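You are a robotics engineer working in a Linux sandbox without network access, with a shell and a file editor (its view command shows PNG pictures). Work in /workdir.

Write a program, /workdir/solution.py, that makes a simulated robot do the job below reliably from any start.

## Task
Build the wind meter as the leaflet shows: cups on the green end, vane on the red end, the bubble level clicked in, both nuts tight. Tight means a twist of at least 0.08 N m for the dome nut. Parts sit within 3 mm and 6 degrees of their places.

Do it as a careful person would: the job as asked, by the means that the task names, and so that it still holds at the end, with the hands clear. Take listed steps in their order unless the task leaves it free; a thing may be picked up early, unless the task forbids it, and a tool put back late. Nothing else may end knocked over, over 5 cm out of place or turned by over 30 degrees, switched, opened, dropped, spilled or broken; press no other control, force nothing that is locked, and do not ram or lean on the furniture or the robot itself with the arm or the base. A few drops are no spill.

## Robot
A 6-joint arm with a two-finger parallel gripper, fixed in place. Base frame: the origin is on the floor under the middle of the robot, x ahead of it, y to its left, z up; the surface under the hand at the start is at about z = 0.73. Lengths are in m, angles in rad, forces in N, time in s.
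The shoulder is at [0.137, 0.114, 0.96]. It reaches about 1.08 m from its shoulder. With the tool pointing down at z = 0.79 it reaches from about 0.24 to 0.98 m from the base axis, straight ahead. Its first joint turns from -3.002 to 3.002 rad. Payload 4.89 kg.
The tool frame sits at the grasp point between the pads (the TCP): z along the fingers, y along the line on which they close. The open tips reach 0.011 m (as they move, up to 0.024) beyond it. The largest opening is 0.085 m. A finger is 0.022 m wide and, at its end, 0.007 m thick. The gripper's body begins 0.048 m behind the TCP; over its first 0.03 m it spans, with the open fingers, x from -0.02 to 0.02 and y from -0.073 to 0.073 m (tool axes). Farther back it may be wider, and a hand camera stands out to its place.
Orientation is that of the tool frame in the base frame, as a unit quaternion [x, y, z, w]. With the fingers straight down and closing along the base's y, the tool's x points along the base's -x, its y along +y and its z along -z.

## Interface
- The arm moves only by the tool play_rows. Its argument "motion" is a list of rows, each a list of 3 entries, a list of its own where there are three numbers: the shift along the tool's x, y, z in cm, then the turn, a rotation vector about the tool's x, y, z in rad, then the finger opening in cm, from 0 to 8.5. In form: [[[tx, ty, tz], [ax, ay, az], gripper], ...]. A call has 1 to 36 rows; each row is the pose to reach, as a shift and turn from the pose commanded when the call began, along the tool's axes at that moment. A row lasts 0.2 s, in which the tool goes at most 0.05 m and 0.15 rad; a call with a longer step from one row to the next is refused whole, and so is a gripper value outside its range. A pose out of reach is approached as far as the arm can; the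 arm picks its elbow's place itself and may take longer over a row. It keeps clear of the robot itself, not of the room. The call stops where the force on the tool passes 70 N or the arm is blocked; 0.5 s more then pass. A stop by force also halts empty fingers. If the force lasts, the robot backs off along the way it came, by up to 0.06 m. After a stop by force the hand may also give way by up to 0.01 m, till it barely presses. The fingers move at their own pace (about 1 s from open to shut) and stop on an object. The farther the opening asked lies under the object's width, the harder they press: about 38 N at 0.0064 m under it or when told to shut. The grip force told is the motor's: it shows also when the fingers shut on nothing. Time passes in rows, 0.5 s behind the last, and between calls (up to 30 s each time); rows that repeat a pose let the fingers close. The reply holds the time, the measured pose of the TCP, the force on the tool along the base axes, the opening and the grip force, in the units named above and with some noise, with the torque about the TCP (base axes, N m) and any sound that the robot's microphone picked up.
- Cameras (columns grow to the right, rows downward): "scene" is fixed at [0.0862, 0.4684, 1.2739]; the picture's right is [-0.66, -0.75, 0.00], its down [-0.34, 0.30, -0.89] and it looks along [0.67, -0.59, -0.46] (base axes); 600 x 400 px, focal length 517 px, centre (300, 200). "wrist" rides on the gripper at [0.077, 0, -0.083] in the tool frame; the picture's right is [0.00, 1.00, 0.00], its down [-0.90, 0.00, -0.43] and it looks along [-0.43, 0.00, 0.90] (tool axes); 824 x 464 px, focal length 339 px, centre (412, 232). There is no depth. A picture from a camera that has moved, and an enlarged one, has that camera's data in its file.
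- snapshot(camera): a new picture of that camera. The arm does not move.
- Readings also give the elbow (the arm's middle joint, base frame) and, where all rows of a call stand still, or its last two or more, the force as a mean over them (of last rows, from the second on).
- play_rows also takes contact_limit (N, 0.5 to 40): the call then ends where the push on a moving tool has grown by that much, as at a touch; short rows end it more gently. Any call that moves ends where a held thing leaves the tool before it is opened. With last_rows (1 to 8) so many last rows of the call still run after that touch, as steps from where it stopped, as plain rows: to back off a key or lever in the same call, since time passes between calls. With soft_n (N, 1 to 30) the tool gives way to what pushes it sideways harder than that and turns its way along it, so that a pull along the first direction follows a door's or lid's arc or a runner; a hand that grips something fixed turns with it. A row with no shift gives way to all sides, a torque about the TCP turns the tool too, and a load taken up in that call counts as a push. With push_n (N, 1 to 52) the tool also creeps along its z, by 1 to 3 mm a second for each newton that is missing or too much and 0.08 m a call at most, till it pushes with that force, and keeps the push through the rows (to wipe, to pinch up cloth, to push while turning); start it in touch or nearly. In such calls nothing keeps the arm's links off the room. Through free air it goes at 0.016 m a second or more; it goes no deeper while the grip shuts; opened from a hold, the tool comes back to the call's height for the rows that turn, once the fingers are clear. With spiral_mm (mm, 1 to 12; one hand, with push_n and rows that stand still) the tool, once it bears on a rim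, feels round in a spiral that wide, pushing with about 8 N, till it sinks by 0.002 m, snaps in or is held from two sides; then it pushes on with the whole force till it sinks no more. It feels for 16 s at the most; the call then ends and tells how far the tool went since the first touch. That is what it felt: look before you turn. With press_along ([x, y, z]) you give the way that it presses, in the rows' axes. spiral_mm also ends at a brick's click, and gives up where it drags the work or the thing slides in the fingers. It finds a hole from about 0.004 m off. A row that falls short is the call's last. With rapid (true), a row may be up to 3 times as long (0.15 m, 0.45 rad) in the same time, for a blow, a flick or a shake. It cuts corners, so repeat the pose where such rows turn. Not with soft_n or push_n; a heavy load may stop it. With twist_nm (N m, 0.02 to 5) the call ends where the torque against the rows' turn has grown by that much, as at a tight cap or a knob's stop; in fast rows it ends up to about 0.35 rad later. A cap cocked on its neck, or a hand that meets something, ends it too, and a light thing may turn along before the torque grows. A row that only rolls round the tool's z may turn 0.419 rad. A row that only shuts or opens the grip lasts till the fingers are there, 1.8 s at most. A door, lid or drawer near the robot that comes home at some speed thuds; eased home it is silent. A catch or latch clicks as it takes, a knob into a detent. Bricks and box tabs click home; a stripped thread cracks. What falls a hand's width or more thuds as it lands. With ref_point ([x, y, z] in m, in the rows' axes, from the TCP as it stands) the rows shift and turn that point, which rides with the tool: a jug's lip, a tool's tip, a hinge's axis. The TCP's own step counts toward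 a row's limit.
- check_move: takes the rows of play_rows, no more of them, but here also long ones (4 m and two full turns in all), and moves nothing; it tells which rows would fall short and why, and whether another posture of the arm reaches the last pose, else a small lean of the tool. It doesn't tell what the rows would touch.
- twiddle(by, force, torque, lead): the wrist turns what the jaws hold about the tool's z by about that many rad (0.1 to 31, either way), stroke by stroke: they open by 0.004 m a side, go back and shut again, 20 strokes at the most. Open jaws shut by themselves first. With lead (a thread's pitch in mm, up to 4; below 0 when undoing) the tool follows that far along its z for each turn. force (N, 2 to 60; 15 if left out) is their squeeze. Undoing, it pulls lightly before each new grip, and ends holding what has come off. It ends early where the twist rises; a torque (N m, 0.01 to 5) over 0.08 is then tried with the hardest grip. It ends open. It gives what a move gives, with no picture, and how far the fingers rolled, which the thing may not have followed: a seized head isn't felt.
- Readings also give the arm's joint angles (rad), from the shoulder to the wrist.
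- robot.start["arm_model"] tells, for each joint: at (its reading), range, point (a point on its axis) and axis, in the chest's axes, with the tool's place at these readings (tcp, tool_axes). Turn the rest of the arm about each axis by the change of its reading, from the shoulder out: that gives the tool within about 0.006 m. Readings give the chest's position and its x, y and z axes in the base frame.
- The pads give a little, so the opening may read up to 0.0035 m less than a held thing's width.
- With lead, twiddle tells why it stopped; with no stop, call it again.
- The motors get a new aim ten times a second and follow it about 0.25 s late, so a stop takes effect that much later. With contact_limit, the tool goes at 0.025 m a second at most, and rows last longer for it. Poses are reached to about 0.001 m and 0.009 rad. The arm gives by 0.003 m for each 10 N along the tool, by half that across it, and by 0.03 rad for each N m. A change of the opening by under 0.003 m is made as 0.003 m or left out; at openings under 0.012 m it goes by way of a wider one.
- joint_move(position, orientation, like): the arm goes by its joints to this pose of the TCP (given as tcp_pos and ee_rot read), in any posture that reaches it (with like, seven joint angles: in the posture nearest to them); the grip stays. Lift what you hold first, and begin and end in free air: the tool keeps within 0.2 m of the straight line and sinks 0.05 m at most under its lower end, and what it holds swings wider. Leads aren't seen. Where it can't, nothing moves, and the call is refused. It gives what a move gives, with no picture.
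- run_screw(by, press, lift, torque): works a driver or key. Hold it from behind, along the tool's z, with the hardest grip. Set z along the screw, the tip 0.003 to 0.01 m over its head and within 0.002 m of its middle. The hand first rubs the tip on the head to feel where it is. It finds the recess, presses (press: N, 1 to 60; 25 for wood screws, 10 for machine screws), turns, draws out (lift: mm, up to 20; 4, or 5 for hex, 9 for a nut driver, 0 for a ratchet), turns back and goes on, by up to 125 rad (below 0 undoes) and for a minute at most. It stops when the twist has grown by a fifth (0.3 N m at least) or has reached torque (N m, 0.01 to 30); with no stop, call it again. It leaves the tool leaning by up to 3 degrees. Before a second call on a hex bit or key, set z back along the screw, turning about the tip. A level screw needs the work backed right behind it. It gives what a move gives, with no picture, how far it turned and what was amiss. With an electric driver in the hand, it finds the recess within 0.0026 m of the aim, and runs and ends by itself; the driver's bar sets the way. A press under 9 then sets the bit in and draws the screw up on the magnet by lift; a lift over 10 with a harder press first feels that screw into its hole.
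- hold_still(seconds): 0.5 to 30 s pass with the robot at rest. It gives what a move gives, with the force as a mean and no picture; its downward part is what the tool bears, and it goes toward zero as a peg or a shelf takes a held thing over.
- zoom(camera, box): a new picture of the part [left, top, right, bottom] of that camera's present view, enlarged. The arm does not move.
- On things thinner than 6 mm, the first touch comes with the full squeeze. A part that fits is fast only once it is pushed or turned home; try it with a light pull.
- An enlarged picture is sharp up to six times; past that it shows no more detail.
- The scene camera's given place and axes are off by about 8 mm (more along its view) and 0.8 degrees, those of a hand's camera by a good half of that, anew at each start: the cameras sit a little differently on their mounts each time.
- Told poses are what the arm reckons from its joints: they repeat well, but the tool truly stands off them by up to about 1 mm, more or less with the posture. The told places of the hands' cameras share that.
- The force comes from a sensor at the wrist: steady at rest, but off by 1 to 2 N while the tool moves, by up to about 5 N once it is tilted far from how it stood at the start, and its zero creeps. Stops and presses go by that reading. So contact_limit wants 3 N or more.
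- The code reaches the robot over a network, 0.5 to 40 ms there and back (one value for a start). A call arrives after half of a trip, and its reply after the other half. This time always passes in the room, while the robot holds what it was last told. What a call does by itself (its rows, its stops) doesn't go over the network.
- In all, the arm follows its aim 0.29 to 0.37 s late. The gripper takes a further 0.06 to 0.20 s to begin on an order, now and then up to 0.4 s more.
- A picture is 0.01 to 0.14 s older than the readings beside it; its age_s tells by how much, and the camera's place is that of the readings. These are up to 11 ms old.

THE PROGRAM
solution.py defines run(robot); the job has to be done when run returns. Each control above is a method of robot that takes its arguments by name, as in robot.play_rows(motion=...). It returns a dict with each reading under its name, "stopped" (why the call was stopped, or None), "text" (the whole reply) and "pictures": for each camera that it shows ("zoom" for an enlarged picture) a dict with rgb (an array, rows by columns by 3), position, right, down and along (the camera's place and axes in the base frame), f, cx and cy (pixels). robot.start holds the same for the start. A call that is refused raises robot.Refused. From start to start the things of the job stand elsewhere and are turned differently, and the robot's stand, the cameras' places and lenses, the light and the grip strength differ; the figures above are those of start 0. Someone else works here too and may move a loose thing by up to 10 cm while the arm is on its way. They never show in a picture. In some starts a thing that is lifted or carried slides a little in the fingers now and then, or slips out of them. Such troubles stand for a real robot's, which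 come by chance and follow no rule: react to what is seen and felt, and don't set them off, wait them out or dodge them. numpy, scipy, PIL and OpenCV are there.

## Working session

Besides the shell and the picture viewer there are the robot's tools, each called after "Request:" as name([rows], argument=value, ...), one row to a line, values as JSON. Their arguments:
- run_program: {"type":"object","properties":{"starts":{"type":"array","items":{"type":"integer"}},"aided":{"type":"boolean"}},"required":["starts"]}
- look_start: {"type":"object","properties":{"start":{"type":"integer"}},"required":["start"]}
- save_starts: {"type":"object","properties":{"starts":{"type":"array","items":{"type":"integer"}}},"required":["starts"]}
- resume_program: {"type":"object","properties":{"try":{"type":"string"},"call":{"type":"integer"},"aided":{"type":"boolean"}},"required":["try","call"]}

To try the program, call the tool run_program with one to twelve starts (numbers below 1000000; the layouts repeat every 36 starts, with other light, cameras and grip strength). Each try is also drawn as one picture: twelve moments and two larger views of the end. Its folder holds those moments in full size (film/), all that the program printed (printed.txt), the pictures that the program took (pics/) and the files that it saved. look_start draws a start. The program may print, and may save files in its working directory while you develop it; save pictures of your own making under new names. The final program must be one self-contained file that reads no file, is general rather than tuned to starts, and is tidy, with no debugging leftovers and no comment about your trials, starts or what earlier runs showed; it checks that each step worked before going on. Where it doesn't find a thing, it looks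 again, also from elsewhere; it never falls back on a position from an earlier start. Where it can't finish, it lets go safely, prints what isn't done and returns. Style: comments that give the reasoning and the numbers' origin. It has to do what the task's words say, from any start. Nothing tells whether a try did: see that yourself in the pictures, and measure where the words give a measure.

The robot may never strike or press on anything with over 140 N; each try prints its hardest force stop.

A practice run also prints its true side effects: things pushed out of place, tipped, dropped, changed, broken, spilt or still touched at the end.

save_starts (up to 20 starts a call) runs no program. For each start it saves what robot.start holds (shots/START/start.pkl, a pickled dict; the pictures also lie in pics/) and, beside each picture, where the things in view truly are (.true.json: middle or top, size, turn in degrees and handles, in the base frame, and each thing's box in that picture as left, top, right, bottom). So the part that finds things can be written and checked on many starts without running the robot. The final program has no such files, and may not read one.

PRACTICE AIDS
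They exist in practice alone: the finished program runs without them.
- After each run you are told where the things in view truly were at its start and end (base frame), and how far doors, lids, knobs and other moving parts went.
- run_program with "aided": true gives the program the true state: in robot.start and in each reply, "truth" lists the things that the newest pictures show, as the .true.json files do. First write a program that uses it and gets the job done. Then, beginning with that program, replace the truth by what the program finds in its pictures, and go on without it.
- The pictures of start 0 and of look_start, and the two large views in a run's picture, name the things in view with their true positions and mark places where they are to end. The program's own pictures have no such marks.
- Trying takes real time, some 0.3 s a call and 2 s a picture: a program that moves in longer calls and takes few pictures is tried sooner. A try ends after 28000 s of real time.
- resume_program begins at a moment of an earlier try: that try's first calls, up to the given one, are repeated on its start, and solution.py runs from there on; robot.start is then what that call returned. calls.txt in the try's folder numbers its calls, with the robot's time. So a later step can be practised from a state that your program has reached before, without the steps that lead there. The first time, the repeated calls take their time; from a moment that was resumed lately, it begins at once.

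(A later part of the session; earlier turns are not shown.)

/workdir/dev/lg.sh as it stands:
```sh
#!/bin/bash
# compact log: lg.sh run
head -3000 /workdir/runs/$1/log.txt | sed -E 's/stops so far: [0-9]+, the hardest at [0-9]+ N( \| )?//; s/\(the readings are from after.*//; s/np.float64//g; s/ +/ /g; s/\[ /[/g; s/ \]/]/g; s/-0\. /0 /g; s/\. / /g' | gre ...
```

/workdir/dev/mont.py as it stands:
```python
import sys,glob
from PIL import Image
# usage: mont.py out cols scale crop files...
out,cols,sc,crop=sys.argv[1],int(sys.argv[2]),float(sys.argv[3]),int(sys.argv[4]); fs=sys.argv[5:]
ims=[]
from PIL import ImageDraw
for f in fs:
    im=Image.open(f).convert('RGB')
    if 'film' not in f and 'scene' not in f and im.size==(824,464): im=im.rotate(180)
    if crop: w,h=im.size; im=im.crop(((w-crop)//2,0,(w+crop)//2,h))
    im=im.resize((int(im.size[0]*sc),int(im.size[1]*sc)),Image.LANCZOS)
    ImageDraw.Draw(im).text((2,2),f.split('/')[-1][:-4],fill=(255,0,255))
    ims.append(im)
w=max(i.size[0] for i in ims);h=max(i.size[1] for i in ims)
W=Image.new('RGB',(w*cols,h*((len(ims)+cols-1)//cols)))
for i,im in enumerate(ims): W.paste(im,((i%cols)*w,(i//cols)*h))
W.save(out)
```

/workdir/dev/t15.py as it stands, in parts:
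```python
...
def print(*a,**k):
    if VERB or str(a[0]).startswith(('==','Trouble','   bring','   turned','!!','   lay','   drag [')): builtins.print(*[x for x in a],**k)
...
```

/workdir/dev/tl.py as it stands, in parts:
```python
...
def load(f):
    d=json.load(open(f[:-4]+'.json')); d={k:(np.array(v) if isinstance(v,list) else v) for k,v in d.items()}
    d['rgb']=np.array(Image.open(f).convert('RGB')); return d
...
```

```bash
cd /workdir/dev; ./lg.sh 022_start8 110 | awk '/## 7 /,/## 9 /' | grep -vE 'seen|grip|took|in hand' | awk 'NR<=200' | cut -c1-70 | paste - - | head -90
```

```text
## 7 press the green end's bearing on call 150 t 307.8 wall 389	 tip 0.95 [854 59 873.5] moved [-0.13 -0.28 0.03]
 [166 play_rows] stopped in row 7: CONTACT	 push 0.7 [-1 1.58 3.62] [-0.07 -0.1] 0.0188
 push 0.5 [-1.77 1.99 8.9] [0.03 -0.] 0.0188	 push 0.1 [-1.17 3.02 12.] [0.33 -0.2] 0.0188
 bearing 0.88 [0.6 -0.2 36.6 0 0 0.]	 [177 play_rows] stopped in row 7: CONTACT
 tips touch 36.7 0.0099	 push 36.6 [-0.78 0.19 5.82] [0.19 0.44] 0.0099
 push 36.4 [-1.19 0.51 9.59] [0.29 0.74] 0.0099	 push 36.3 [-0.57 2.03 13.1] [0.29 0.64] 0.0099
 push 36.2 [0.06 3.99 17.49] [0.29 0.54] 0.0106	 push 35.4 [0.21 5.33 20.39] [0.69 0.94] 0.0106
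 push 34.9 [0.35 7.65 24.2] [1.09 0.84] 0.0109	 push 33.0 [0.09 8 24.9] [0.89 -0.36] 0.0069
 push 31.0 [1.13 9.27 26.49] [0.89 -0.46] 0.0069	 push 29.5 [0.54 9.9 26.93] [1.09 -0.56] 0.0073
 push 28.8 [0.65 11.99 30.75] [1.19 0.34] 0.0073	 push 28.7 [1.29 13.69 33.85] [1.19 0.34] 0.0076
 push 27.5 [1.05 16.16 37.69] [1.89 1.14] 0.0079	 push 27.4 [0.26 18.44 41.05] [2.29 0.74] 0.0079
 push 27.1 [1.88 20.44 45.62] [1.99 0.74] 0.0083	 push 27.0 [1.94 23.05 49.46] [2.39 0.84] 0.0089
 push 26.3 [2.43 25.28 52.52] [2.89 1.24] 0.0092	 push 25.8 [3.13 27.5 55.72] [3.09 1.64] 0.0096
 [196 play_rows] stopped in row 3: the held thing left the tool; the c	 push 26.5 [4.31 29.74 57.75] [3.39 -0.36] 0.0099
 tip 0.99 [856.4 56.9 873.5] moved [2.42 -2.16 0.03]	Trouble: the ball bearing is not home
 again 10 of 10 []	 bearing 0.9 [-0.2 1.4 29.4 0 0 0.]
 [217 play_rows] stopped in row 9: CONTACT	 tips touch 29.8 0.0106
 push 29.7 [-0.34 0.28 4.62] [-0.09 0.15] 0.0106	 push 29.3 [-1.03 0.73 9.42] [0.21 0.35] 0.0106
 push 29.4 [-0.63 2.48 13.38] [0.21 0.35] 0.0106	 push 29.2 [-0.46 4.34 16.92] [0.31 0.25] 0.0109
 push 29.0 [-0.2 6.07 20.09] [0.61 0.25] 0.0079	 push 28.3 [-0.02 8.02 24.25] [1.01 0.75] 0.0079
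 push 28.3 [1.12 10.3 28.87] [0.91 0.35] 0.0079	 push 28.7 [1.65 12.18 32.34] [0.91 0.25] 0.0079
 push 27.8 [1.7 14.51 36.82] [1.31 0.75] 0.0079	 push 21.4 [1.87 13.97 33.32] [0.81 -1.15] 0.0079
 push 19.6 [0.29 12.96 31.02] [1.11 -0.85] 0.0079	 push 19.0 [1.75 13.4 33.75] [1.01 0.25] 0.0079
 push 18.8 [1.53 15.84 38.2] [1.21 0.25] 0.0079	 push 18.7 [2.14 17.8 42.] [1.31 -0.05] 0.0083
 push 18.5 [2.39 19.75 45.61] [1.51 -0.15] 0.0083	 push 18.0 [2.91 22.03 50.04] [2.21 -0.45] 0.0089
 push 17.9 [3.35 24.17 53.98] [2.31 -0.65] 0.0092	 push 17.5 [3.01 25.77 56.86] [2.21 -0.35] 0.0096
 push 3.6 [5 19.87 36.8] [1.21 -3.05] 0.0089	 push 2.7 [2.8 16.16 40.35] [1.41 -1.15] 0.0083
 push 2.5 [1.48 18.36 43.93] [1.71 -1.15] 0.0083	 push 2.4 [4.26 19.7 47.35] [1.61 -1.25] 0.0089
 push 1.6 [2.65 23 52.56] [1.91 -1.35] 0.0092	 push 1.9 [4.09 25.55 57.06] [2.31 -2.05] 0.0096
 push 1.7 [4.37 27.13 60.06] [2.41 -2.15] 0.0099	 [244 play_rows] stopped in row 3: the force on the tool passed its li
 push 2.3 [4.66 29.14 64.12] [3.01 -3.75] 0.0129	 tip 0.98 [858.7 54.2 873.5] moved [2.29 -1.25 0.02]
Trouble: the ball bearing is not home	 again 10 of 10 []
 bearing 0.8 [0.1 1.8 2.7 0 0 0.]	 [265 play_rows] stopped in row 22: CONTACT
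 tips touch 4.5 0.0099	 push 4.4 [-0.67 0.95 3.59] [-0.3 0.36] 0.0099
 push 4.0 [-1.24 1.55 8.38] [-0.1 0.66] 0.0099	 push 3.3 [-0.14 3.53 11.54] [0.1 0.86] 0.0106
 push 2.4 [0.56 5.66 14.48] [0.3 1.26] 0.0109	 push 1.9 [0.54 7.96 18.48] [1 1.86] 0.0109
 push 1.9 [1.33 9.54 21.29] [0.8 1.46] 0.0109	 push 1.5 [1.58 11.18 25.69] [1 1.66] 0.0112
 push 1.5 [2.19 13.15 29.86] [1.3 1.36] 0.0112	 push 1.3 [2.03 14.76 33.34] [1.3 1.16] 0.0116
 push 1.0 [3.43 17.26 37.95] [1.6 1.06] 0.0119	 push 1.1 [4.55 19.43 41.72] [2.1 -0.14] 0.0125
 push 0.5 [5.69 21.79 46.24] [2.8 -0.24] 0.0129	 push -0.0 [7.55 23.97 49.94] [2.9 -0.24] 0.0132
 tip 0.99 [859.7 52.1 873.5] moved [0.67 -0.54 0.02]	## 8 press the red end's bearing on call 283 t 560.4 wall 801
 tip 0.97 [802.2 -170.9 851.5] moved [-4.36 -2.48 0.02]	 [300 play_rows] stopped in row 7: CONTACT
 push 1.4 [-0.43 1.13 3.65] [0.14 -0.02] 0.0188	 push 1.0 [-1.04 1.37 8.5] [0.34 -0.12] 0.0188
 push 0.3 [-2.73 -0.29 11.9] [0.74 -0.22] 0.0188	 bearing 0.92 [0.7 -0.1 36.5 0 0 0.]
 [312 play_rows] stopped in row 6: CONTACT	 tips touch 36.9 0.0096
 push 36.8 [-1.53 0.83 4.12] [0.55 -0.38] 0.0096	 push 36.6 [-2.61 0.99 9.39] [0.65 -0.58] 0.0096
 push 36.4 [-1.84 -0.86 12.87] [0.55 -0.78] 0.0096	 push 35.3 [-2.74 -2.44 16.64] [0.65 -0.68] 0.0099
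 push 34.1 [-1.54 -4.18 18.45] [0.55 -0.98] 0.0099	 push 31.9 [-1.73 -4.64 18.91] [0.75 -0.08] 0.0099
 push 29.8 [-1.82 -4.05 18.16] [0.75 -0.08] 0.0099	 push 26.7 [-2.27 -4.2 18.14] [1.15 -0.08] 0.0099
 push 25.0 [-1.57 -5.31 19.24] [1.25 -0.38] 0.0099	 push 22.6 [-2.76 -5.51 19.66] [1.55 -0.38] 0.0099
 push 19.8 [-2.21 -4.65 19.07] [1.65 -0.18] 0.0099	 push 17.2 [-1.67 -5.03 19.25] [1.65 -0.78] 0.0099
 push 14.7 [-0.53 -5.55 19.02] [1.35 -0.18] 0.0106	 push 11.9 [-1.66 -5.59 19.17] [1.65 -0.18] 0.0106
 push 9.6 [-0.62 -6.15 19.11] [1.25 0.12] 0.0106	 push 7.0 [-1.96 -6.27 19.03] [1.85 -0.18] 0.0106
 push 4.7 [-0.75 -6.5 19.25] [1.75 -0.18] 0.0106	 push 2.0 [-0.36 -6.45 18.51] [1.45 -0.18] 0.0106
 push -0.1 [-0.88 -5.58 19.86] [1.55 0.02] 0.0106	 push -0.9 [-1.86 -6.28 23.03] [2.05 0.02] 0.0109
 push -0.2 [-3.01 -8.81 28.85] [2.25 -0.08] 0.0079	 push 0.2 [-4.1 -12.41 33.7] [2.45 0.52] 0.0079
 [336 play_rows] stopped in row 5: the held thing left the tool; the c	 tip 0.96 [805 -170.4 851.5] moved [2.77 0.55 0.02]
## 9 put the cup hub on call 339 t 636.0 wall 912	
```

```bash
cd /workdir/dev; for r in 022_start0 022_start3; do ./lg.sh $r 110 | awk '/## 7 /,/## 9 /' | grep -E '^##|push (-|[0-5]\.)|touch' | cut -c1-60 | paste - - - ; done; ls ../runs/022_start8/pics | awk 'NR>0' | sed -n '55,90p' | paste - - - - - - - -; grep -n 'zoom' ../runs/022_start8/calls.txt | awk -F: '$1>240 && $1<345' | cut -c1-100
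```

```text
## 7 press the green end's bearing on call 145 t 297.7 wall 	 push 0.9 [-0.77 0.05 3.24] [0.67 0.09] 0.0179	 push 0.7 [-1.81 0.67 8.72] [0.77 0.19] 0.0179
 push -0.2 [-0.57 1.39 10.74] [0.77 -0.11] 0.0179	 tips touch 36.2 0.0103	 push 4.1 [-0.5 4.17 15.02] [1.44 -0.46] 0.0106
 push 2.0 [-0.64 4.43 15.58] [1.74 -0.06] 0.0106	 push 0.5 [-0.57 5.41 17.18] [1.74 -0.76] 0.0106	 push -1.6 [-0.52 6.34 20.09] [1.64 -1.06] 0.0137
 push -0.6 [-0.42 8.62 23.89] [2.54 -1.16] 0.0091	 push -0.7 [-1.12 10.56 29.5] [2.74 -0.76] 0.0087	## 8 press the red end's bearing on call 239 t 491.2 wall 67
 push 1.2 [-0.34 0.2 4.81] [-0.01 -0.23] 0.0186	 push 0.6 [-0.88 -0.01 8.2] [0.19 -0.53] 0.0186	 push 0.0 [0.09 -1.53 11.3] [0.29 -0.83] 0.0186
 tips touch 36.7 0.0091	 push 5.1 [0 -7.42 19.82] [1.68 0.42] 0.0099	 push 2.5 [0.79 -7.5 19.04] [1.18 1.22] 0.0099
 push 0.4 [0.16 -7.25 20.21] [1.58 0.62] 0.0099	 push -0.8 [0.89 -8.29 21.87] [1.38 0.72] 0.0103	 push -1.2 [-0.16 -10.25 26.38] [1.88 0.62] 0.0106
 push -0.7 [-0.39 -11.8 32.18] [1.98 1.02] 0.0084	## 9 put the cup hub on call 294 t 564.4 wall 835	
## 7 press the green end's bearing on call 252 t 524.5 wall 	 push 1.4 [-1.03 0.1 4.69] [0.09 -0.27] 0.0188	 push 1.3 [-1.91 0.33 8.55] [0.09 -0.17] 0.0188
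 push 1.1 [-2.76 1.42 11.91] [0.29 0.03] 0.0188	 tips touch 37.1 0.0097	 push 5.1 [-3.76 8.03 23.05] [1.72 -0.18] 0.0065
 push 2.7 [-3.62 8.82 23.97] [1.92 -0.78] 0.0065	 push 0.8 [-3.29 9.23 24.44] [1.82 -0.38] 0.0065	 push -0.3 [-4.03 10.29 26.81] [1.72 -0.08] 0.0068
 push -0.5 [-5.67 12.02 31.31] [1.82 -0.08] 0.0072	 push -0.6 [-7.12 13.7 35.18] [2.12 -0.28] 0.0076	## 8 press the red end's bearing on call 309 t 601.4 wall 74
 push 1.4 [-0.71 0.46 4.61] [0.32 0.17] 0.0188	 push 1.0 [-1.26 0.55 7.32] [0.32 0.07] 0.0188	 push 0.6 [-0.66 -0.22 9.96] [0.62 -0.43] 0.0188
 push -0.1 [0.2 -1.66 12.38] [0.32 -0.33] 0.0188	 tips touch 36.8 0.0097	 push 5.6 [1.9 -5.48 17.17] [0.21 0.74] 0.0108
 push 3.4 [2.06 -5.17 17.96] [0.31 0.14] 0.0108	 push 0.1 [1.81 -5.11 17.24] [0.51 0.94] 0.0104	 push -0.3 [2.03 -5.8 18.92] [0.41 1.04] 0.0108
 push -2.2 [2.94 -6.86 22.99] [0.61 1.04] 0.0156	 push 1.4 [-2.5 -1.1 4.9] [0.61 1.64] 0.0055	 tips touch 1.6 0.0101
 push 1.5 [-1.5 0.75 4.3] [0.01 -0.74] 0.0097	 push 1.3 [-2.05 0.72 7.56] [0.11 -0.84] 0.0097	 push 0.7 [-1.42 -0.78 10.16] [0.41 -1.04] 0.0097
 push 0.3 [-0.86 -2.74 13.1] [0.81 -1.04] 0.0104	 push -0.8 [0.41 -4.21 16.27] [0.71 -0.84] 0.0108	 push -0.1 [1.77 -5.65 19.49] [0.51 0.06] 0.0101
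 push -0.3 [3.88 -7.59 24.59] [0.51 -0.14] 0.0101	## 9 put the cup hub on call 393 t 749.6 wall 1004	
087_zoom.json	087_zoom.png	089_zoom.json	089_zoom.png	101_zoom.json	101_zoom.png	103_zoom.json	103_zoom.png
109_zoom.json	109_zoom.png	112_zoom.json	112_zoom.png	115_zoom.json	115_zoom.png	124_zoom.json	124_zoom.png
126_zoom.json	126_zoom.png	132_zoom.json	132_zoom.png	135_zoom.json	135_zoom.png	137_zoom.json	137_zoom.png
147_zoom.json	147_zoom.png	150_zoom.json	150_zoom.png	155_zoom.json	155_zoom.png	158_zoom.json	158_zoom.png
161_zoom.json	161_zoom.png	176_zoom.json	176_zoom.png				
248:248 474.6 s zoom
250:250 479.9 s zoom
253:253 484.0 s zoom
255:255 486.6 s zoom
257:257 488.8 s zoom
259:259 491.7 s zoom
261:261 494.5 s zoom
263:263 529.0 s zoom
283:283 560.4 s zoom
285:285 564.1 s zoom
287:287 566.0 s zoom
292:292 574.0 s zoom
295:295 578.1 s zoom
297:297 580.0 s zoom
309:309 596.3 s zoom
339:339 636.0 s zoom
341:341 640.4 s zoom
343:343 643.1 s zoom
```

```bash
cd /workdir/dev; ./lg.sh 022_start8 200 >/dev/null; grep -nE 'tile|^##' ../runs/022_start8/log.txt | sed -n '30,75p' | cut -c1-50 | paste - - - -; ls ../runs/022_start8/pics/*.png | xargs -n1 basename | paste - - - - - - - - - - | head -20; sed -n '1,6p;240,250p' ../runs/022_start8/calls.txt
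```

```text
88:      tile 22 seen	92:      tile 23 gripped	94:      tile 24 tip	96:      tile 25 held 0.95
102:      tile 26 bearing	125:      tile 27 tip	129:      tile 28 bearing	160:      tile 29 tip
164:      tile 30 bearing	181:      tile 31 tip	182:## 8 press the red end's bearing on call 283 t	184:      tile 32 seen
188:      tile 33 gripped	190:      tile 34 tip	192:      tile 35 held 0.95	198:      tile 36 bearing
225:      tile 37 tip	226:## 9 put the cup hub on call 339 t 636.0 wall 	228:      tile 38 seen	232:      tile 39 gripped
234:      tile 40 tip	236:      tile 41 held 0.66	245:## 10 put the vane hub on call 366 t 677.5 wal	247:      tile 42 seen
251:      tile 43 gripped	253:      tile 44 tip	255:      tile 45 held 0.73	260:## 11 plug the first cup in call 389 t 712.1 w
262:      tile 46 seen	266:      tile 47 rotor	268:      tile 48 held 0.54	272:      tile 49 seen
274:## 12 plug the second cup in call 413 t 757.5 	276:      tile 50 seen	278:      tile 51 seen	282:      tile 52 rotor
284:      tile 53 held 0.78	288:      tile 54 seen	296:      tile 55 seen	306:      tile 56 seen
311:      tile 57 seen	316:      tile 58 seen	320:      tile 59 seen	322:      tile 60 seen
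326:      tile 61 seen	328:      tile 62 seen		
000_scene.png	000_wrist.png	002_zoom.png	005_zoom.png	007_zoom.png	009_zoom.png	012_zoom.png	014_zoom.png	017_zoom.png	019_zoom.png
022_zoom.png	024_zoom.png	027_zoom.png	029_zoom.png	033_zoom.png	035_zoom.png	038_zoom.png	040_zoom.png	046_zoom.png	050_zoom.png
052_zoom.png	055_zoom.png	057_zoom.png	059_zoom.png	075_zoom.png	078_zoom.png	083_zoom.png	087_zoom.png	089_zoom.png	101_zoom.png
103_zoom.png	109_zoom.png	112_zoom.png	115_zoom.png	124_zoom.png	126_zoom.png	132_zoom.png	135_zoom.png	137_zoom.png	147_zoom.png
150_zoom.png	155_zoom.png	158_zoom.png	161_zoom.png	176_zoom.png	178_zoom.png	184_zoom.png	187_zoom.png	189_zoom.png	201_zoom.png
229_zoom.png	231_zoom.png	233_zoom.png	235_zoom.png	237_zoom.png	239_zoom.png	242_zoom.png	245_zoom.png	279_zoom.png	282_zoom.png
285_zoom.png	287_zoom.png	289_zoom.png	291_zoom.png	293_zoom.png	296_zoom.png	317_zoom.png	319_zoom.png	321_zoom.png	326_zoom.png
329_zoom.png	331_zoom.png	344_zoom.png	375_zoom.png	377_zoom.png	379_zoom.png	384_zoom.png	388_zoom.png	390_zoom.png	405_zoom.png
407_zoom.png	413_zoom.png	416_zoom.png	418_zoom.png	429_zoom.png	431_zoom.png	437_zoom.png	440_zoom.png	442_zoom.png	444_zoom.png
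450_zoom.png	452_zoom.png	454_zoom.png	457_zoom.png	459_zoom.png	461_zoom.png	466_zoom.png	471_zoom.png	473_zoom.png	476_zoom.png
485_zoom.png	487_zoom.png	497_zoom.png	500_zoom.png	511_zoom.png	513_zoom.png	515_zoom.png	517_zoom.png	519_zoom.png	521_zoom.png
524_zoom.png	526_zoom.png	535_zoom.png	537_zoom.png	539_zoom.png	541_zoom.png	543_zoom.png	545_zoom.png	547_zoom.png	549_zoom.png
558_zoom.png	560_zoom.png	562_zoom.png	564_zoom.png	566_zoom.png	568_zoom.png	571_zoom.png	573_zoom.png	575_zoom.png	577_zoom.png
579_zoom.png	581_zoom.png	583_zoom.png	585_zoom.png	587_zoom.png	589_zoom.png	592_zoom.png	594_zoom.png	596_zoom.png	598_zoom.png
600_zoom.png	603_zoom.png	605_zoom.png	607_zoom.png	609_zoom.png	611_zoom.png	614_zoom.png	616_zoom.png	618_zoom.png	620_zoom.png
622_zoom.png	624_zoom.png	626_zoom.png	628_zoom.png	630_zoom.png	632_zoom.png	635_zoom.png	637_zoom.png	639_zoom.png	641_zoom.png
643_zoom.png	645_zoom.png	647_zoom.png	649_zoom.png	651_zoom.png	653_zoom.png	662_zoom.png	664_zoom.png	666_zoom.png	668_zoom.png
670_zoom.png	672_zoom.png	674_zoom.png	676_zoom.png	685_zoom.png	687_zoom.png	689_zoom.png	691_zoom.png	693_zoom.png	695_zoom.png
697_zoom.png	699_zoom.png	708_zoom.png	710_zoom.png	712_zoom.png	714_zoom.png	716_zoom.png	718_zoom.png	720_zoom.png	722_zoom.png
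1 3.0 s play_rows
2 3.0 s zoom
3 5.9 s play_rows
4 5.9 s zoom
5 8.6 s play_rows
6 8.6 s zoom
240 464.8 s play_rows
241 466.1 s play_rows
242 467.4 s play_rows
243 468.7 s play_rows
244 469.7 s play_rows
245 471.5 s play_rows
246 472.8 s play_rows
247 474.6 s play_rows
248 474.6 s zoom
249 479.9 s play_rows
250 479.9 s zoom
```

```bash
cd /workdir/runs/022_start8/pics; python /workdir/dev/mont.py /workdir/pics/m.png 2 0.9 0 245_zoom.png 279_zoom.png 282_zoom.png 344_zoom.png 317_zoom.png 329_zoom.png
```

```text
(no output)
```

View /workdir/pics/m.png

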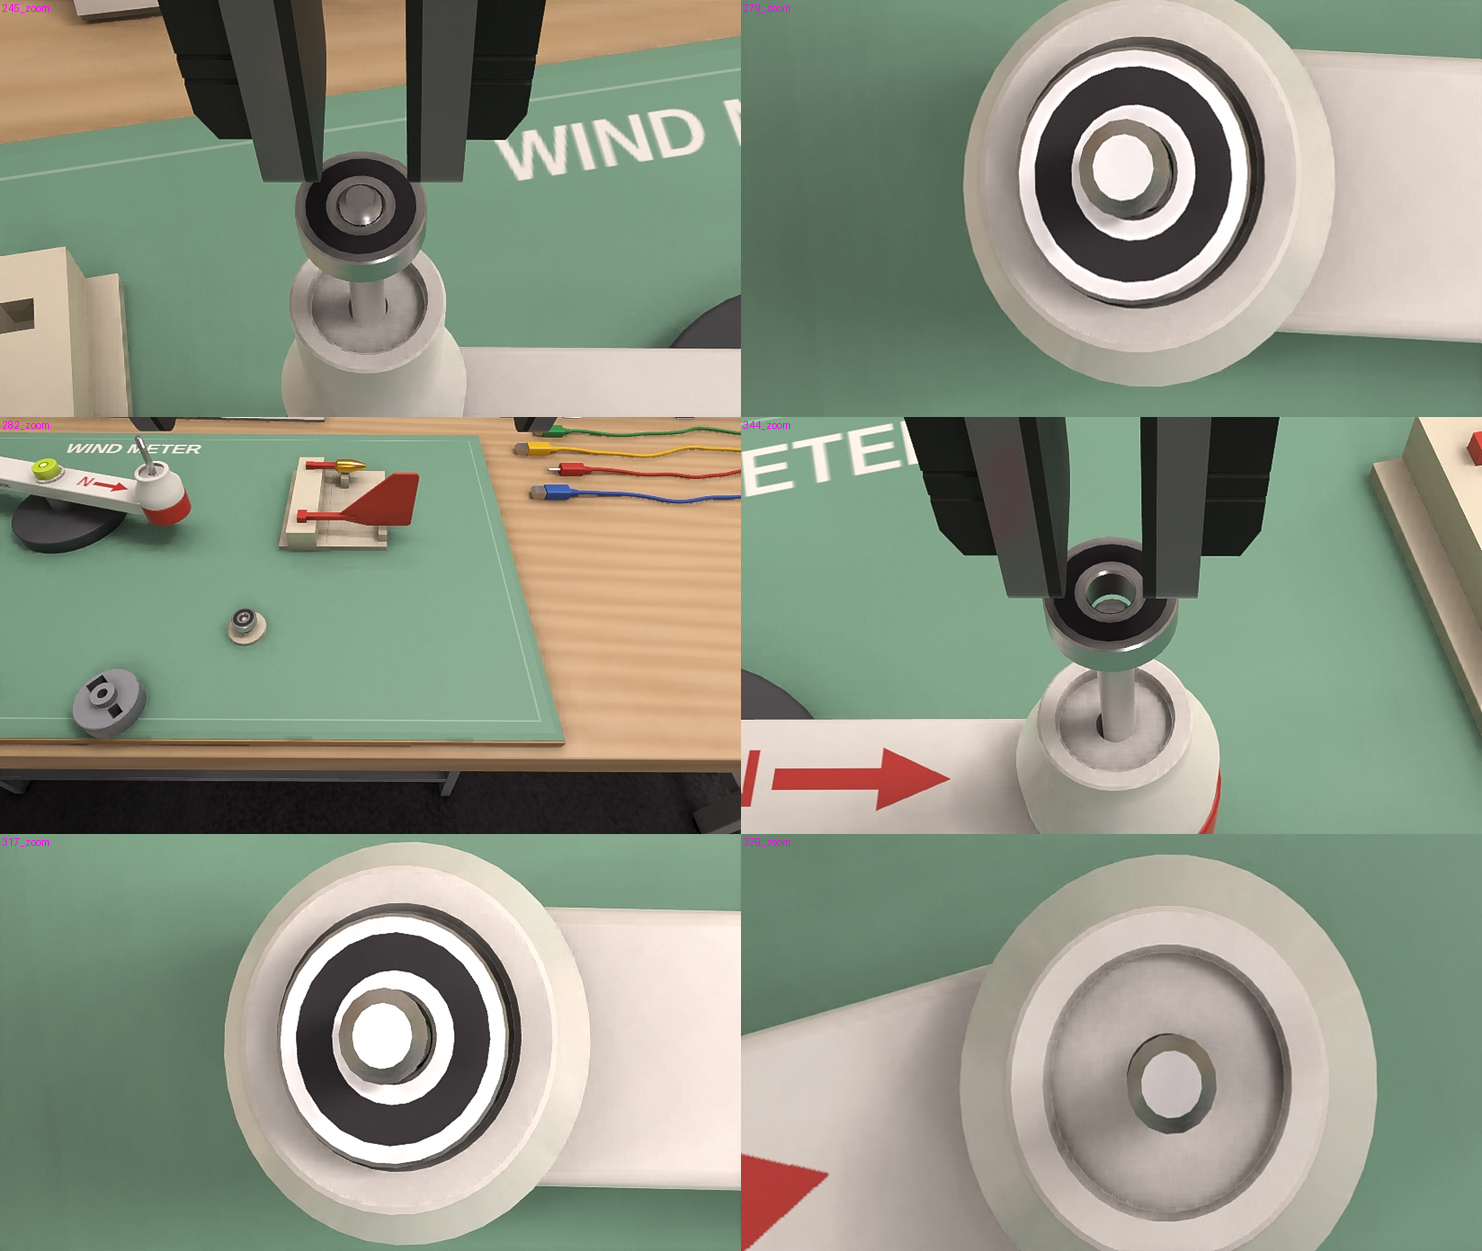

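```bash
cd /workdir/runs; grep -cE 'SLID|slipped' */log.txt */printed.txt 2>/dev/null | grep -v ':0'; cd ../dev; ./lg.sh 022_start0 170 | grep -B7 -A12 -E 'slipped|SLID' | grep -vE 'lowered|CONTACT' | head -90
```

```text
016_start0/log.txt:1
017_start17/log.txt:3
022_start0/log.txt:2
022_start3/log.txt:1
Trouble: the vane hub does not go into its place
 [406 play_rows] heard: thud | stopped in row 7: the held thing left the tool; the commanded pose is now the measured one
Trouble: the part slipped out of the fingers
 again 8 of 8 []
 seen vane hub 0.62 [650.8 15.4 737.1 -13.1 0 -0.] moved [0 0.2 -0.9 -0.4 0 -0.]
 grip 9.2 [0 0 25.2 -120 0 -180.] 0
 took 41.4 [0.12 -0.98 1.28] [-0.1 0.3 -0.7 -0.2 0.1 -0.]
 gripped 0.64 [0.2 0.3 0 0 0 0.]
 tip 0.96 [763.1 -238.4 851.3] moved [-0.41 -0.23 0.03]
 in hand 0.71 [0 0 0 0 0 0.] 0.71 [0 0 0 0 0 0.] 41.4
--
 seen wind cup 0.72 [774.5 -19.4 861.5 -40.3 6 3.8] moved [0.6 0.2 -0.2 0.8 6 3.8]
 sits [0.6 0 -0.2 0 6 3.8]
## 12 plug the second cup in call 564 t 1068.1 wall 1714
 seen wind cup 0.66 [731.8 89.9 764.8 89.9 1.1 2.8] moved [0 0.1 1.5 0.3 -4.2 -0.3]
 grip 5.6 [16 0 21.9 180 0 180.] 12
 took 6.1 [0.38 -1.63 -0.2] [0 0.2 -0.2 0.2 0.1 -0.1]
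 [575 play_rows] stopped in row 7: the held thing left the tool; the commanded pose is now the measured one
Trouble: the part slipped out of the fingers
 again 6 of 6 [('wind cup', (0.42))]
 seen wind cup 0.65 [810.1 -26 742 103.1 -12.7 90.2] moved [-0.2 -0.8 0 5.3 -0.4 9.5]
 seen wind cup 0.8 [874.5 258.2 741.9 166.6 -12.3 90.2] moved [2 4.3 -1.4 2.2 1.3 -2.3]
 grip 3.1 [22 19.2 0 -180 0 -90.] 12
 took 6.1 [0.82 -0.14 -0.17] [-0.1 -0.1 0.4 0 -0.1 -0.1]
 rotor 0.55 [763.6 -10.1 842.9 79.1 0 -0.] moved [0.3 0.3 0.2 -0.6 0 -0.]
 in hand 0.76 [0 0.1 -0.5 0 0.1 -0.] 0.78 [0 0.1 -0.6 0 0.1 -0.] 6.1
 seen wind cup 0.72 [766.1 3.6 862.1 79.3 4.4 1.8] moved [0.5 0.1 0.4 0.1 4.4 1.8]
 sits [0.5 0 0.4 0 4.4 1.8]
## 13 plug the third cup in call 622 t 1214.0 wall 1840
```

```bash
cd /workdir/dev; ./lg.sh 022_start8 190 | awk '/## 12 /,0' | grep -v CONTACT | head -70
```

```text
## 12 plug the second cup in call 413 t 757.5 wall 1040
 seen wind cup 0.81 [762.6 114.5 750.2 101.5 -5.1 42.7] moved [2.2 4.7 0.4 4.1 -1.5 4.6]
 seen wind cup 0.74 [846.2 303.6 742.5 -40.2 -12.8 89.6] moved [-0.5 1 0.1 1.8 -1.8 1.1]
 grip 3.8 [22 19.2 0 -180 0 -90.] 12
 took 5.9 [1.36 0.31 1.41] [-0.4 0.3 0.4 0 -0.2 -0.2]
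 rotor 0.51 [855.1 53.7 845.2 -35.7 0 0.1] moved [0 -0.6 2.8 -0.2 0 0.1]
 in hand 0.78 [0 0.2 0.1 0 0.1 -0.] 0.78 [0 0.2 0.3 0 0.8 -0.] 5.9
 lowered [0.4 0.2 2.9 -0.4 0 0.1] [1.9 4.6 4.4]
 seen wind cup 0.72 [856.7 67.6 865.7 84.1 1.7 3.2] moved [0.7 -0.1 4.4 -0.2 1.7 3.2]
 sits [0.7 -0.1 4.4 0 1.7 3.2]
 tips touch 3.5 0.0
 push 3.3 [-0.67 0.83 6.11] [0.46 0.5] 0.0
 push 3.0 [-1.08 1.2 9.76] [0.76 0.7] 0.0
 push 2.5 [-1.15 3.11 13.19] [1.26 0.8] 0.0
 seen wind cup 0.74 [857.3 68.2 864.9 84 4 1.4] moved [1.3 -0.7 3.5 -0.1 4 1.4]
 sits [1.3 -0.6 3.5 0 4 1.4]
 tips touch 2.8 0.0
 push 2.6 [-0.45 1.5 5.78] [0.84 0.4] 0.0
 push 2.4 [-0.96 1.98 9.8] [1.04 0.6] 0.0
 push 2.3 [-0.32 3.84 13.5] [1.04 0.7] 0.0
Trouble: the wind cup does not sit in its socket
 again 5 of 6 []
 seen wind cup 0.71 [762.7 114.4 750.1 101.6 -5.3 42.8] moved [1.3 4.2 2.1 2.5 -1.9 0.3]
 drag [749.3 168.4 796 30 0 180.] [714.7 188.4 796 30 0 180.]
 drag touch [0.7 -0.1 12.5 0.1 -0.2 -0.2] [-0.2 1.2 0.9]
 again 5 of 6 []
 seen wind cup 0.84 [762.5 114.9 749.2 102.4 -6.1 51.7] moved [2.2 7.5 2.1 4.1 -1.2 -3.9]
 drag [748.8 168.6 794 30 0 180.] [714.2 188.6 794 30 0 180.]
 drag touch [0.6 0.5 11.9 0 -0.4 -0.] [1.3 1.1 1.3]
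 again 6 of 6 [('wind cup', (0.29))]
 seen wind cup 0.23 [762.2 108.5 759.4 101.5 -15 -37.9] moved [11.9 2.1 -0.9 10.2 -6.4 -12.9]
Trouble: the wind cup is not where it was
 again 6 of 6 [('wind cup', (0.37))]
 seen wind cup 0.81 [762 114.9 749.3 101.9 -6 51.8] moved [2.2 5.5 -0.8 1.5 0.6 -7.3]
 seen wind cup 0.09 [567.7 362.2 743.3 67 -13.9 142.4] moved [3.8 6.5 0.2 4.3 -3.3 -38.]
Trouble: the wind cup is not where it was
 again 6 of 6 [('wind cup', (0.39))]
 seen wind cup 0.79 [762.1 115 749.2 101.9 -6.2 51.7] moved [2 5.1 2.9 1.4 -1.6 0.4]
 seen wind cup 0.24 [608.6 360.7 742.5 88.6 -22 -175.5] moved [1.7 -2.1 2.6 -4.4 4.1 -9.1]
Trouble: the wind cup is not where it was
 again 6 of 6 [('wind cup', (0.31))]
 seen wind cup 0.84 [762.3 114.8 749.4 101.9 -5.8 51.8] moved [2.3 6.5 0.9 1.7 0 -3.6]
 seen wind cup 0.15 [768.7 182.4 738.9 -101.3 -26.4 14.2] moved [-10.7 -6.3 -6.6 7.6 -3.4 -26.3]
Trouble: the wind cup is not where it was
 again 5 of 6 []
 seen wind cup 0.82 [762.2 114.8 749.1 101.9 -6.1 52.2] moved [2.5 7.8 1.5 3 -0.9 -5.1]
 drag [748.9 168.7 793.7 30 0 180.] [714.3 188.7 793.7 30 0 180.]
 drag touch [1.2 -0.1 11.8 -0.1 0.3 0.1] [1 1.2 0.8]
 again 5 of 6 []
 seen wind cup 0.77 [761.6 115.9 749.3 101.6 -6.4 52.7] moved [2.8 10 1.6 4 -0.7 -8.5]
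 drag [748.7 169.7 794.1 30 0 180.] [714 189.7 794.1 30 0 180.]
 drag touch [1.1 -0.1 11.9 -0.1 0.1 -0.1] [0.4 1.1 0.7]
 again 5 of 6 []
 seen wind cup 0.79 [762 116 748.8 101.8 -6.2 53.5] moved [2.3 7.3 1.6 2.6 -0.7 -4.3]
 drag [748.9 169.8 793.3 30 0 180.] [714.3 189.8 793.3 30 0 180.]
 drag touch [0.9 -0.5 12.2 0.1 0 0.] [0.8 1.1 0.9]
 again 5 of 6 []
 seen wind cup 0.79 [760.8 116.8 748.6 100.6 -6.4 55.] moved [2.5 7.7 1.6 3.2 -0.8 -4.6]
 grip -2.9 [31.8 23.6 0 156 0 -90.] 12
Trouble: the fingers met something at the wind cup
GAVE UP the fingers met something at the wind cup
```

```bash
cd /workdir/runs/022_start8; python /workdir/dev/mont.py /workdir/pics/m.png 3 1 0 t050_0.jpg t050_1.jpg t055_0.jpg; cd /workdir/dev; cat t17.py | head -40; python - <<'E'
import json
for n in range(18):
    d=json.load(open(f'/workdir/shots/{n}/pics/000_scene.true.json'))
    print(n,[(t['centre'],t['tilt']) for t in d['things'] if t['name']=='wind cup'], [ (t['name'],t['tilt']) for t in d['things'] if t['tilt']>8 and t['name']!='wind cup'])
E
```

```text
exec(open('/workdir/dev/t15.py').read().split("for n in [int")[0])
import builtins; P=builtins.print
G=rough_grips(CUP); P(len(G))
for n in [int(a) for a in sys.argv[1:] if a[0]!='-']:
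    rb=Fake(n); job=Job(rb); rb.arm=job.arm; cor,job.mat,things=pickle.load(open(f'/tmp/k{n}.pkl','rb'))
    job.things=[Thing(SH[a],b) for a,b in things]
    job.things=[t for t in job.things if t.shape in FIXTURES or t.shape in PEGGED]
    rack=job.all(CUP_RACK)[0]
    for c in job.all(CUP):
        if job.holders(c): continue
        here=job.space(c,loaded=False); floor=c.points[:,2].min(); out=[]
        for play in (10,6,4):
          out=[]
          for g in G:
            h=g.on(c)
            if h[2,2]>-.6: continue
            gaps=[here.gap(shift(k*way_out(h))@h,g.width+play*MM,False,floor) for k in (.0015,.015,.045)]
            out.append((min(min(gaps),hand_gap(h,g.width+(play-3)*MM,c.points))*1e3,g.cost))
          ok=[o for o in out if o[0]>.5]
          P(n,show(inverse(rack.place)@c.place),'floor %.1f'%(floor*1e3),play,'feasible',len(ok),'of',len(out),'best',np.array(max(out)))
0 [([0.839, 0.267, 0.744], 90), ([0.8, 0.126, 0.764], 5), ([0.738, 0.126, 0.764], 5)] []
1 [([0.94, 0.293, 0.744], 90), ([0.818, 0.26, 0.751], 149), ([0.646, 0.194, 0.744], 90)] []
2 [([0.81, 0.239, 0.744], 90), ([0.75, 0.176, 0.764], 5), ([0.598, 0.177, 0.744], 90)] []
3 [([1.027, 0.267, 0.743], 56), ([0.9, 0.226, 0.764], 5), ([0.838, 0.226, 0.764], 5)] []
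4 [([0.9, 0.258, 0.744], 90), ([0.848, 0.31, 0.748], 125), ([0.613, 0.235, 0.744], 90)] []
5 [([0.97, 0.154, 0.743], 144), ([0.845, 0.075, 0.764], 5), ([0.783, 0.075, 0.764], 5)] []
6 [([0.417, 0.848, 0.738], 72), ([0.36, 0.74, 0.751], 89), ([0.289, 0.66, 0.75], 84)] []
7 [([1.013, 0.206, 0.736], 90), ([0.849, 0.192, 0.749], 90), ([0.719, 0.163, 0.744], 90)] []
8 [([0.874, 0.279, 0.744], 90), ([0.85, 0.176, 0.764], 5), ([0.76, 0.15, 0.752], 30)] []
9 [([0.652, -0.484, 0.746], 121), ([0.582, -0.486, 0.764], 5), ([0.539, -0.441, 0.764], 5)] []
10 [([1.025, 0.291, 0.742], 90), ([0.949, 0.265, 0.746], 90), ([0.838, 0.226, 0.764], 5)] []
11 [([0.886, 0.187, 0.744], 90), ([0.8, 0.126, 0.764], 5), ([0.646, 0.109, 0.744], 90)] []
12 [([1.041, 0.304, 0.739], 135), ([0.9, 0.276, 0.764], 5), ([0.838, 0.276, 0.764], 5)] []
13 [([0.851, 0.288, 0.744], 90), ([0.757, 0.258, 0.746], 90), ([0.688, 0.226, 0.764], 5)] []
14 [([0.938, 0.236, 0.744], 90), ([0.85, 0.226, 0.764], 5), ([0.788, 0.226, 0.764], 5)] []
15 [([0.905, 0.334, 0.736], 90), ([0.75, 0.276, 0.764], 5), ([0.688, 0.276, 0.764], 5)] []
16 [([0.942, 0.214, 0.739], 90), ([0.828, 0.209, 0.747], 94), ([0.738, 0.176, 0.764], 5)] []
17 [([0.862, 0.126, 0.764], 5), ([0.8, 0.126, 0.764], 5), ([0.738, 0.126, 0.764], 5)] []
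```

View /workdir/pics/m.png

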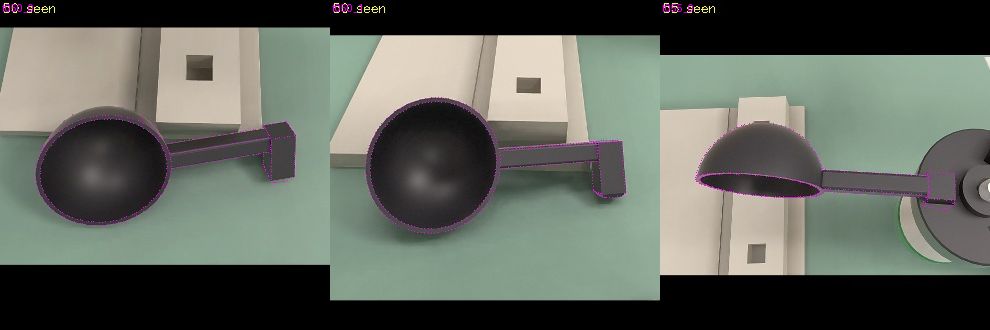

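```bash
cd /workdir/dev; cat t16.py | head -30; ls ../runs/022_start6/pics/*zoom.png | head -7; cd ../runs/022_start6/pics; python /workdir/dev/mont.py /workdir/pics/m.png 2 1 0 $(ls *zoom.png | sed -n '3,4p')
```

```text
exec(open('/workdir/dev/t15.py').read().split("for n in [int")[0])
import builtins; P=builtins.print
tiles=[]
for n in [int(a) for a in sys.argv[1:] if a[0]!='-']:
    rb=Fake(n); job=Job(rb); rb.arm=job.arm; cor,job.mat,things=pickle.load(open(f'/tmp/k{n}.pkl','rb'))
    job.things=[Thing(SH[a],b) for a,b in things]; vs=overview(n)
    for v in vs: v.camera=v.told@cor
    job.things=[t for t in job.things if t.shape in FIXTURES or t.shape in PEGGED]
    for c in job.all(CUP):
        here=job.space(c,loaded=False); floor=c.points[:,2].min(); out=[]
        for g in stem_grips(CUP):
            h=g.on(c)
            if h[2,2]>-.6: continue
            gaps=[here.gap(shift(k*way_out(h))@h,g.width+PLAY,False,floor) for k in (.0015,.015,.045)]
            out.append((min(min(gaps),hand_gap(h,g.width+7*MM,c.points))*1e3,g.cost,hand_gap(h,g.width+7*MM,c.points)*1e3,np.array(gaps)*1e3))
        ok=[o for o in out if o[0]>.5]
        P(n,show(c.place),'feasible',len(ok),'of',len(out),'cheapest',sorted(ok or out,key=lambda o:o[1])[0])
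    c=job.all(CUP_RACK)[0]; v=min(vs,key=lambda v:unit(c.middle-v.eye)[2])
    tiles.append(draw(v,[(t.shape,t.place) for t in job.all(CUP)+[c] if length(t.middle-c.middle)<.13],size=380))
grid(tiles,5,'/tmp/m.png')
../runs/022_start6/pics/002_zoom.png
../runs/022_start6/pics/005_zoom.png
../runs/022_start6/pics/007_zoom.png
../runs/022_start6/pics/010_zoom.png
../runs/022_start6/pics/012_zoom.png
../runs/022_start6/pics/015_zoom.png
../runs/022_start6/pics/017_zoom.png
```

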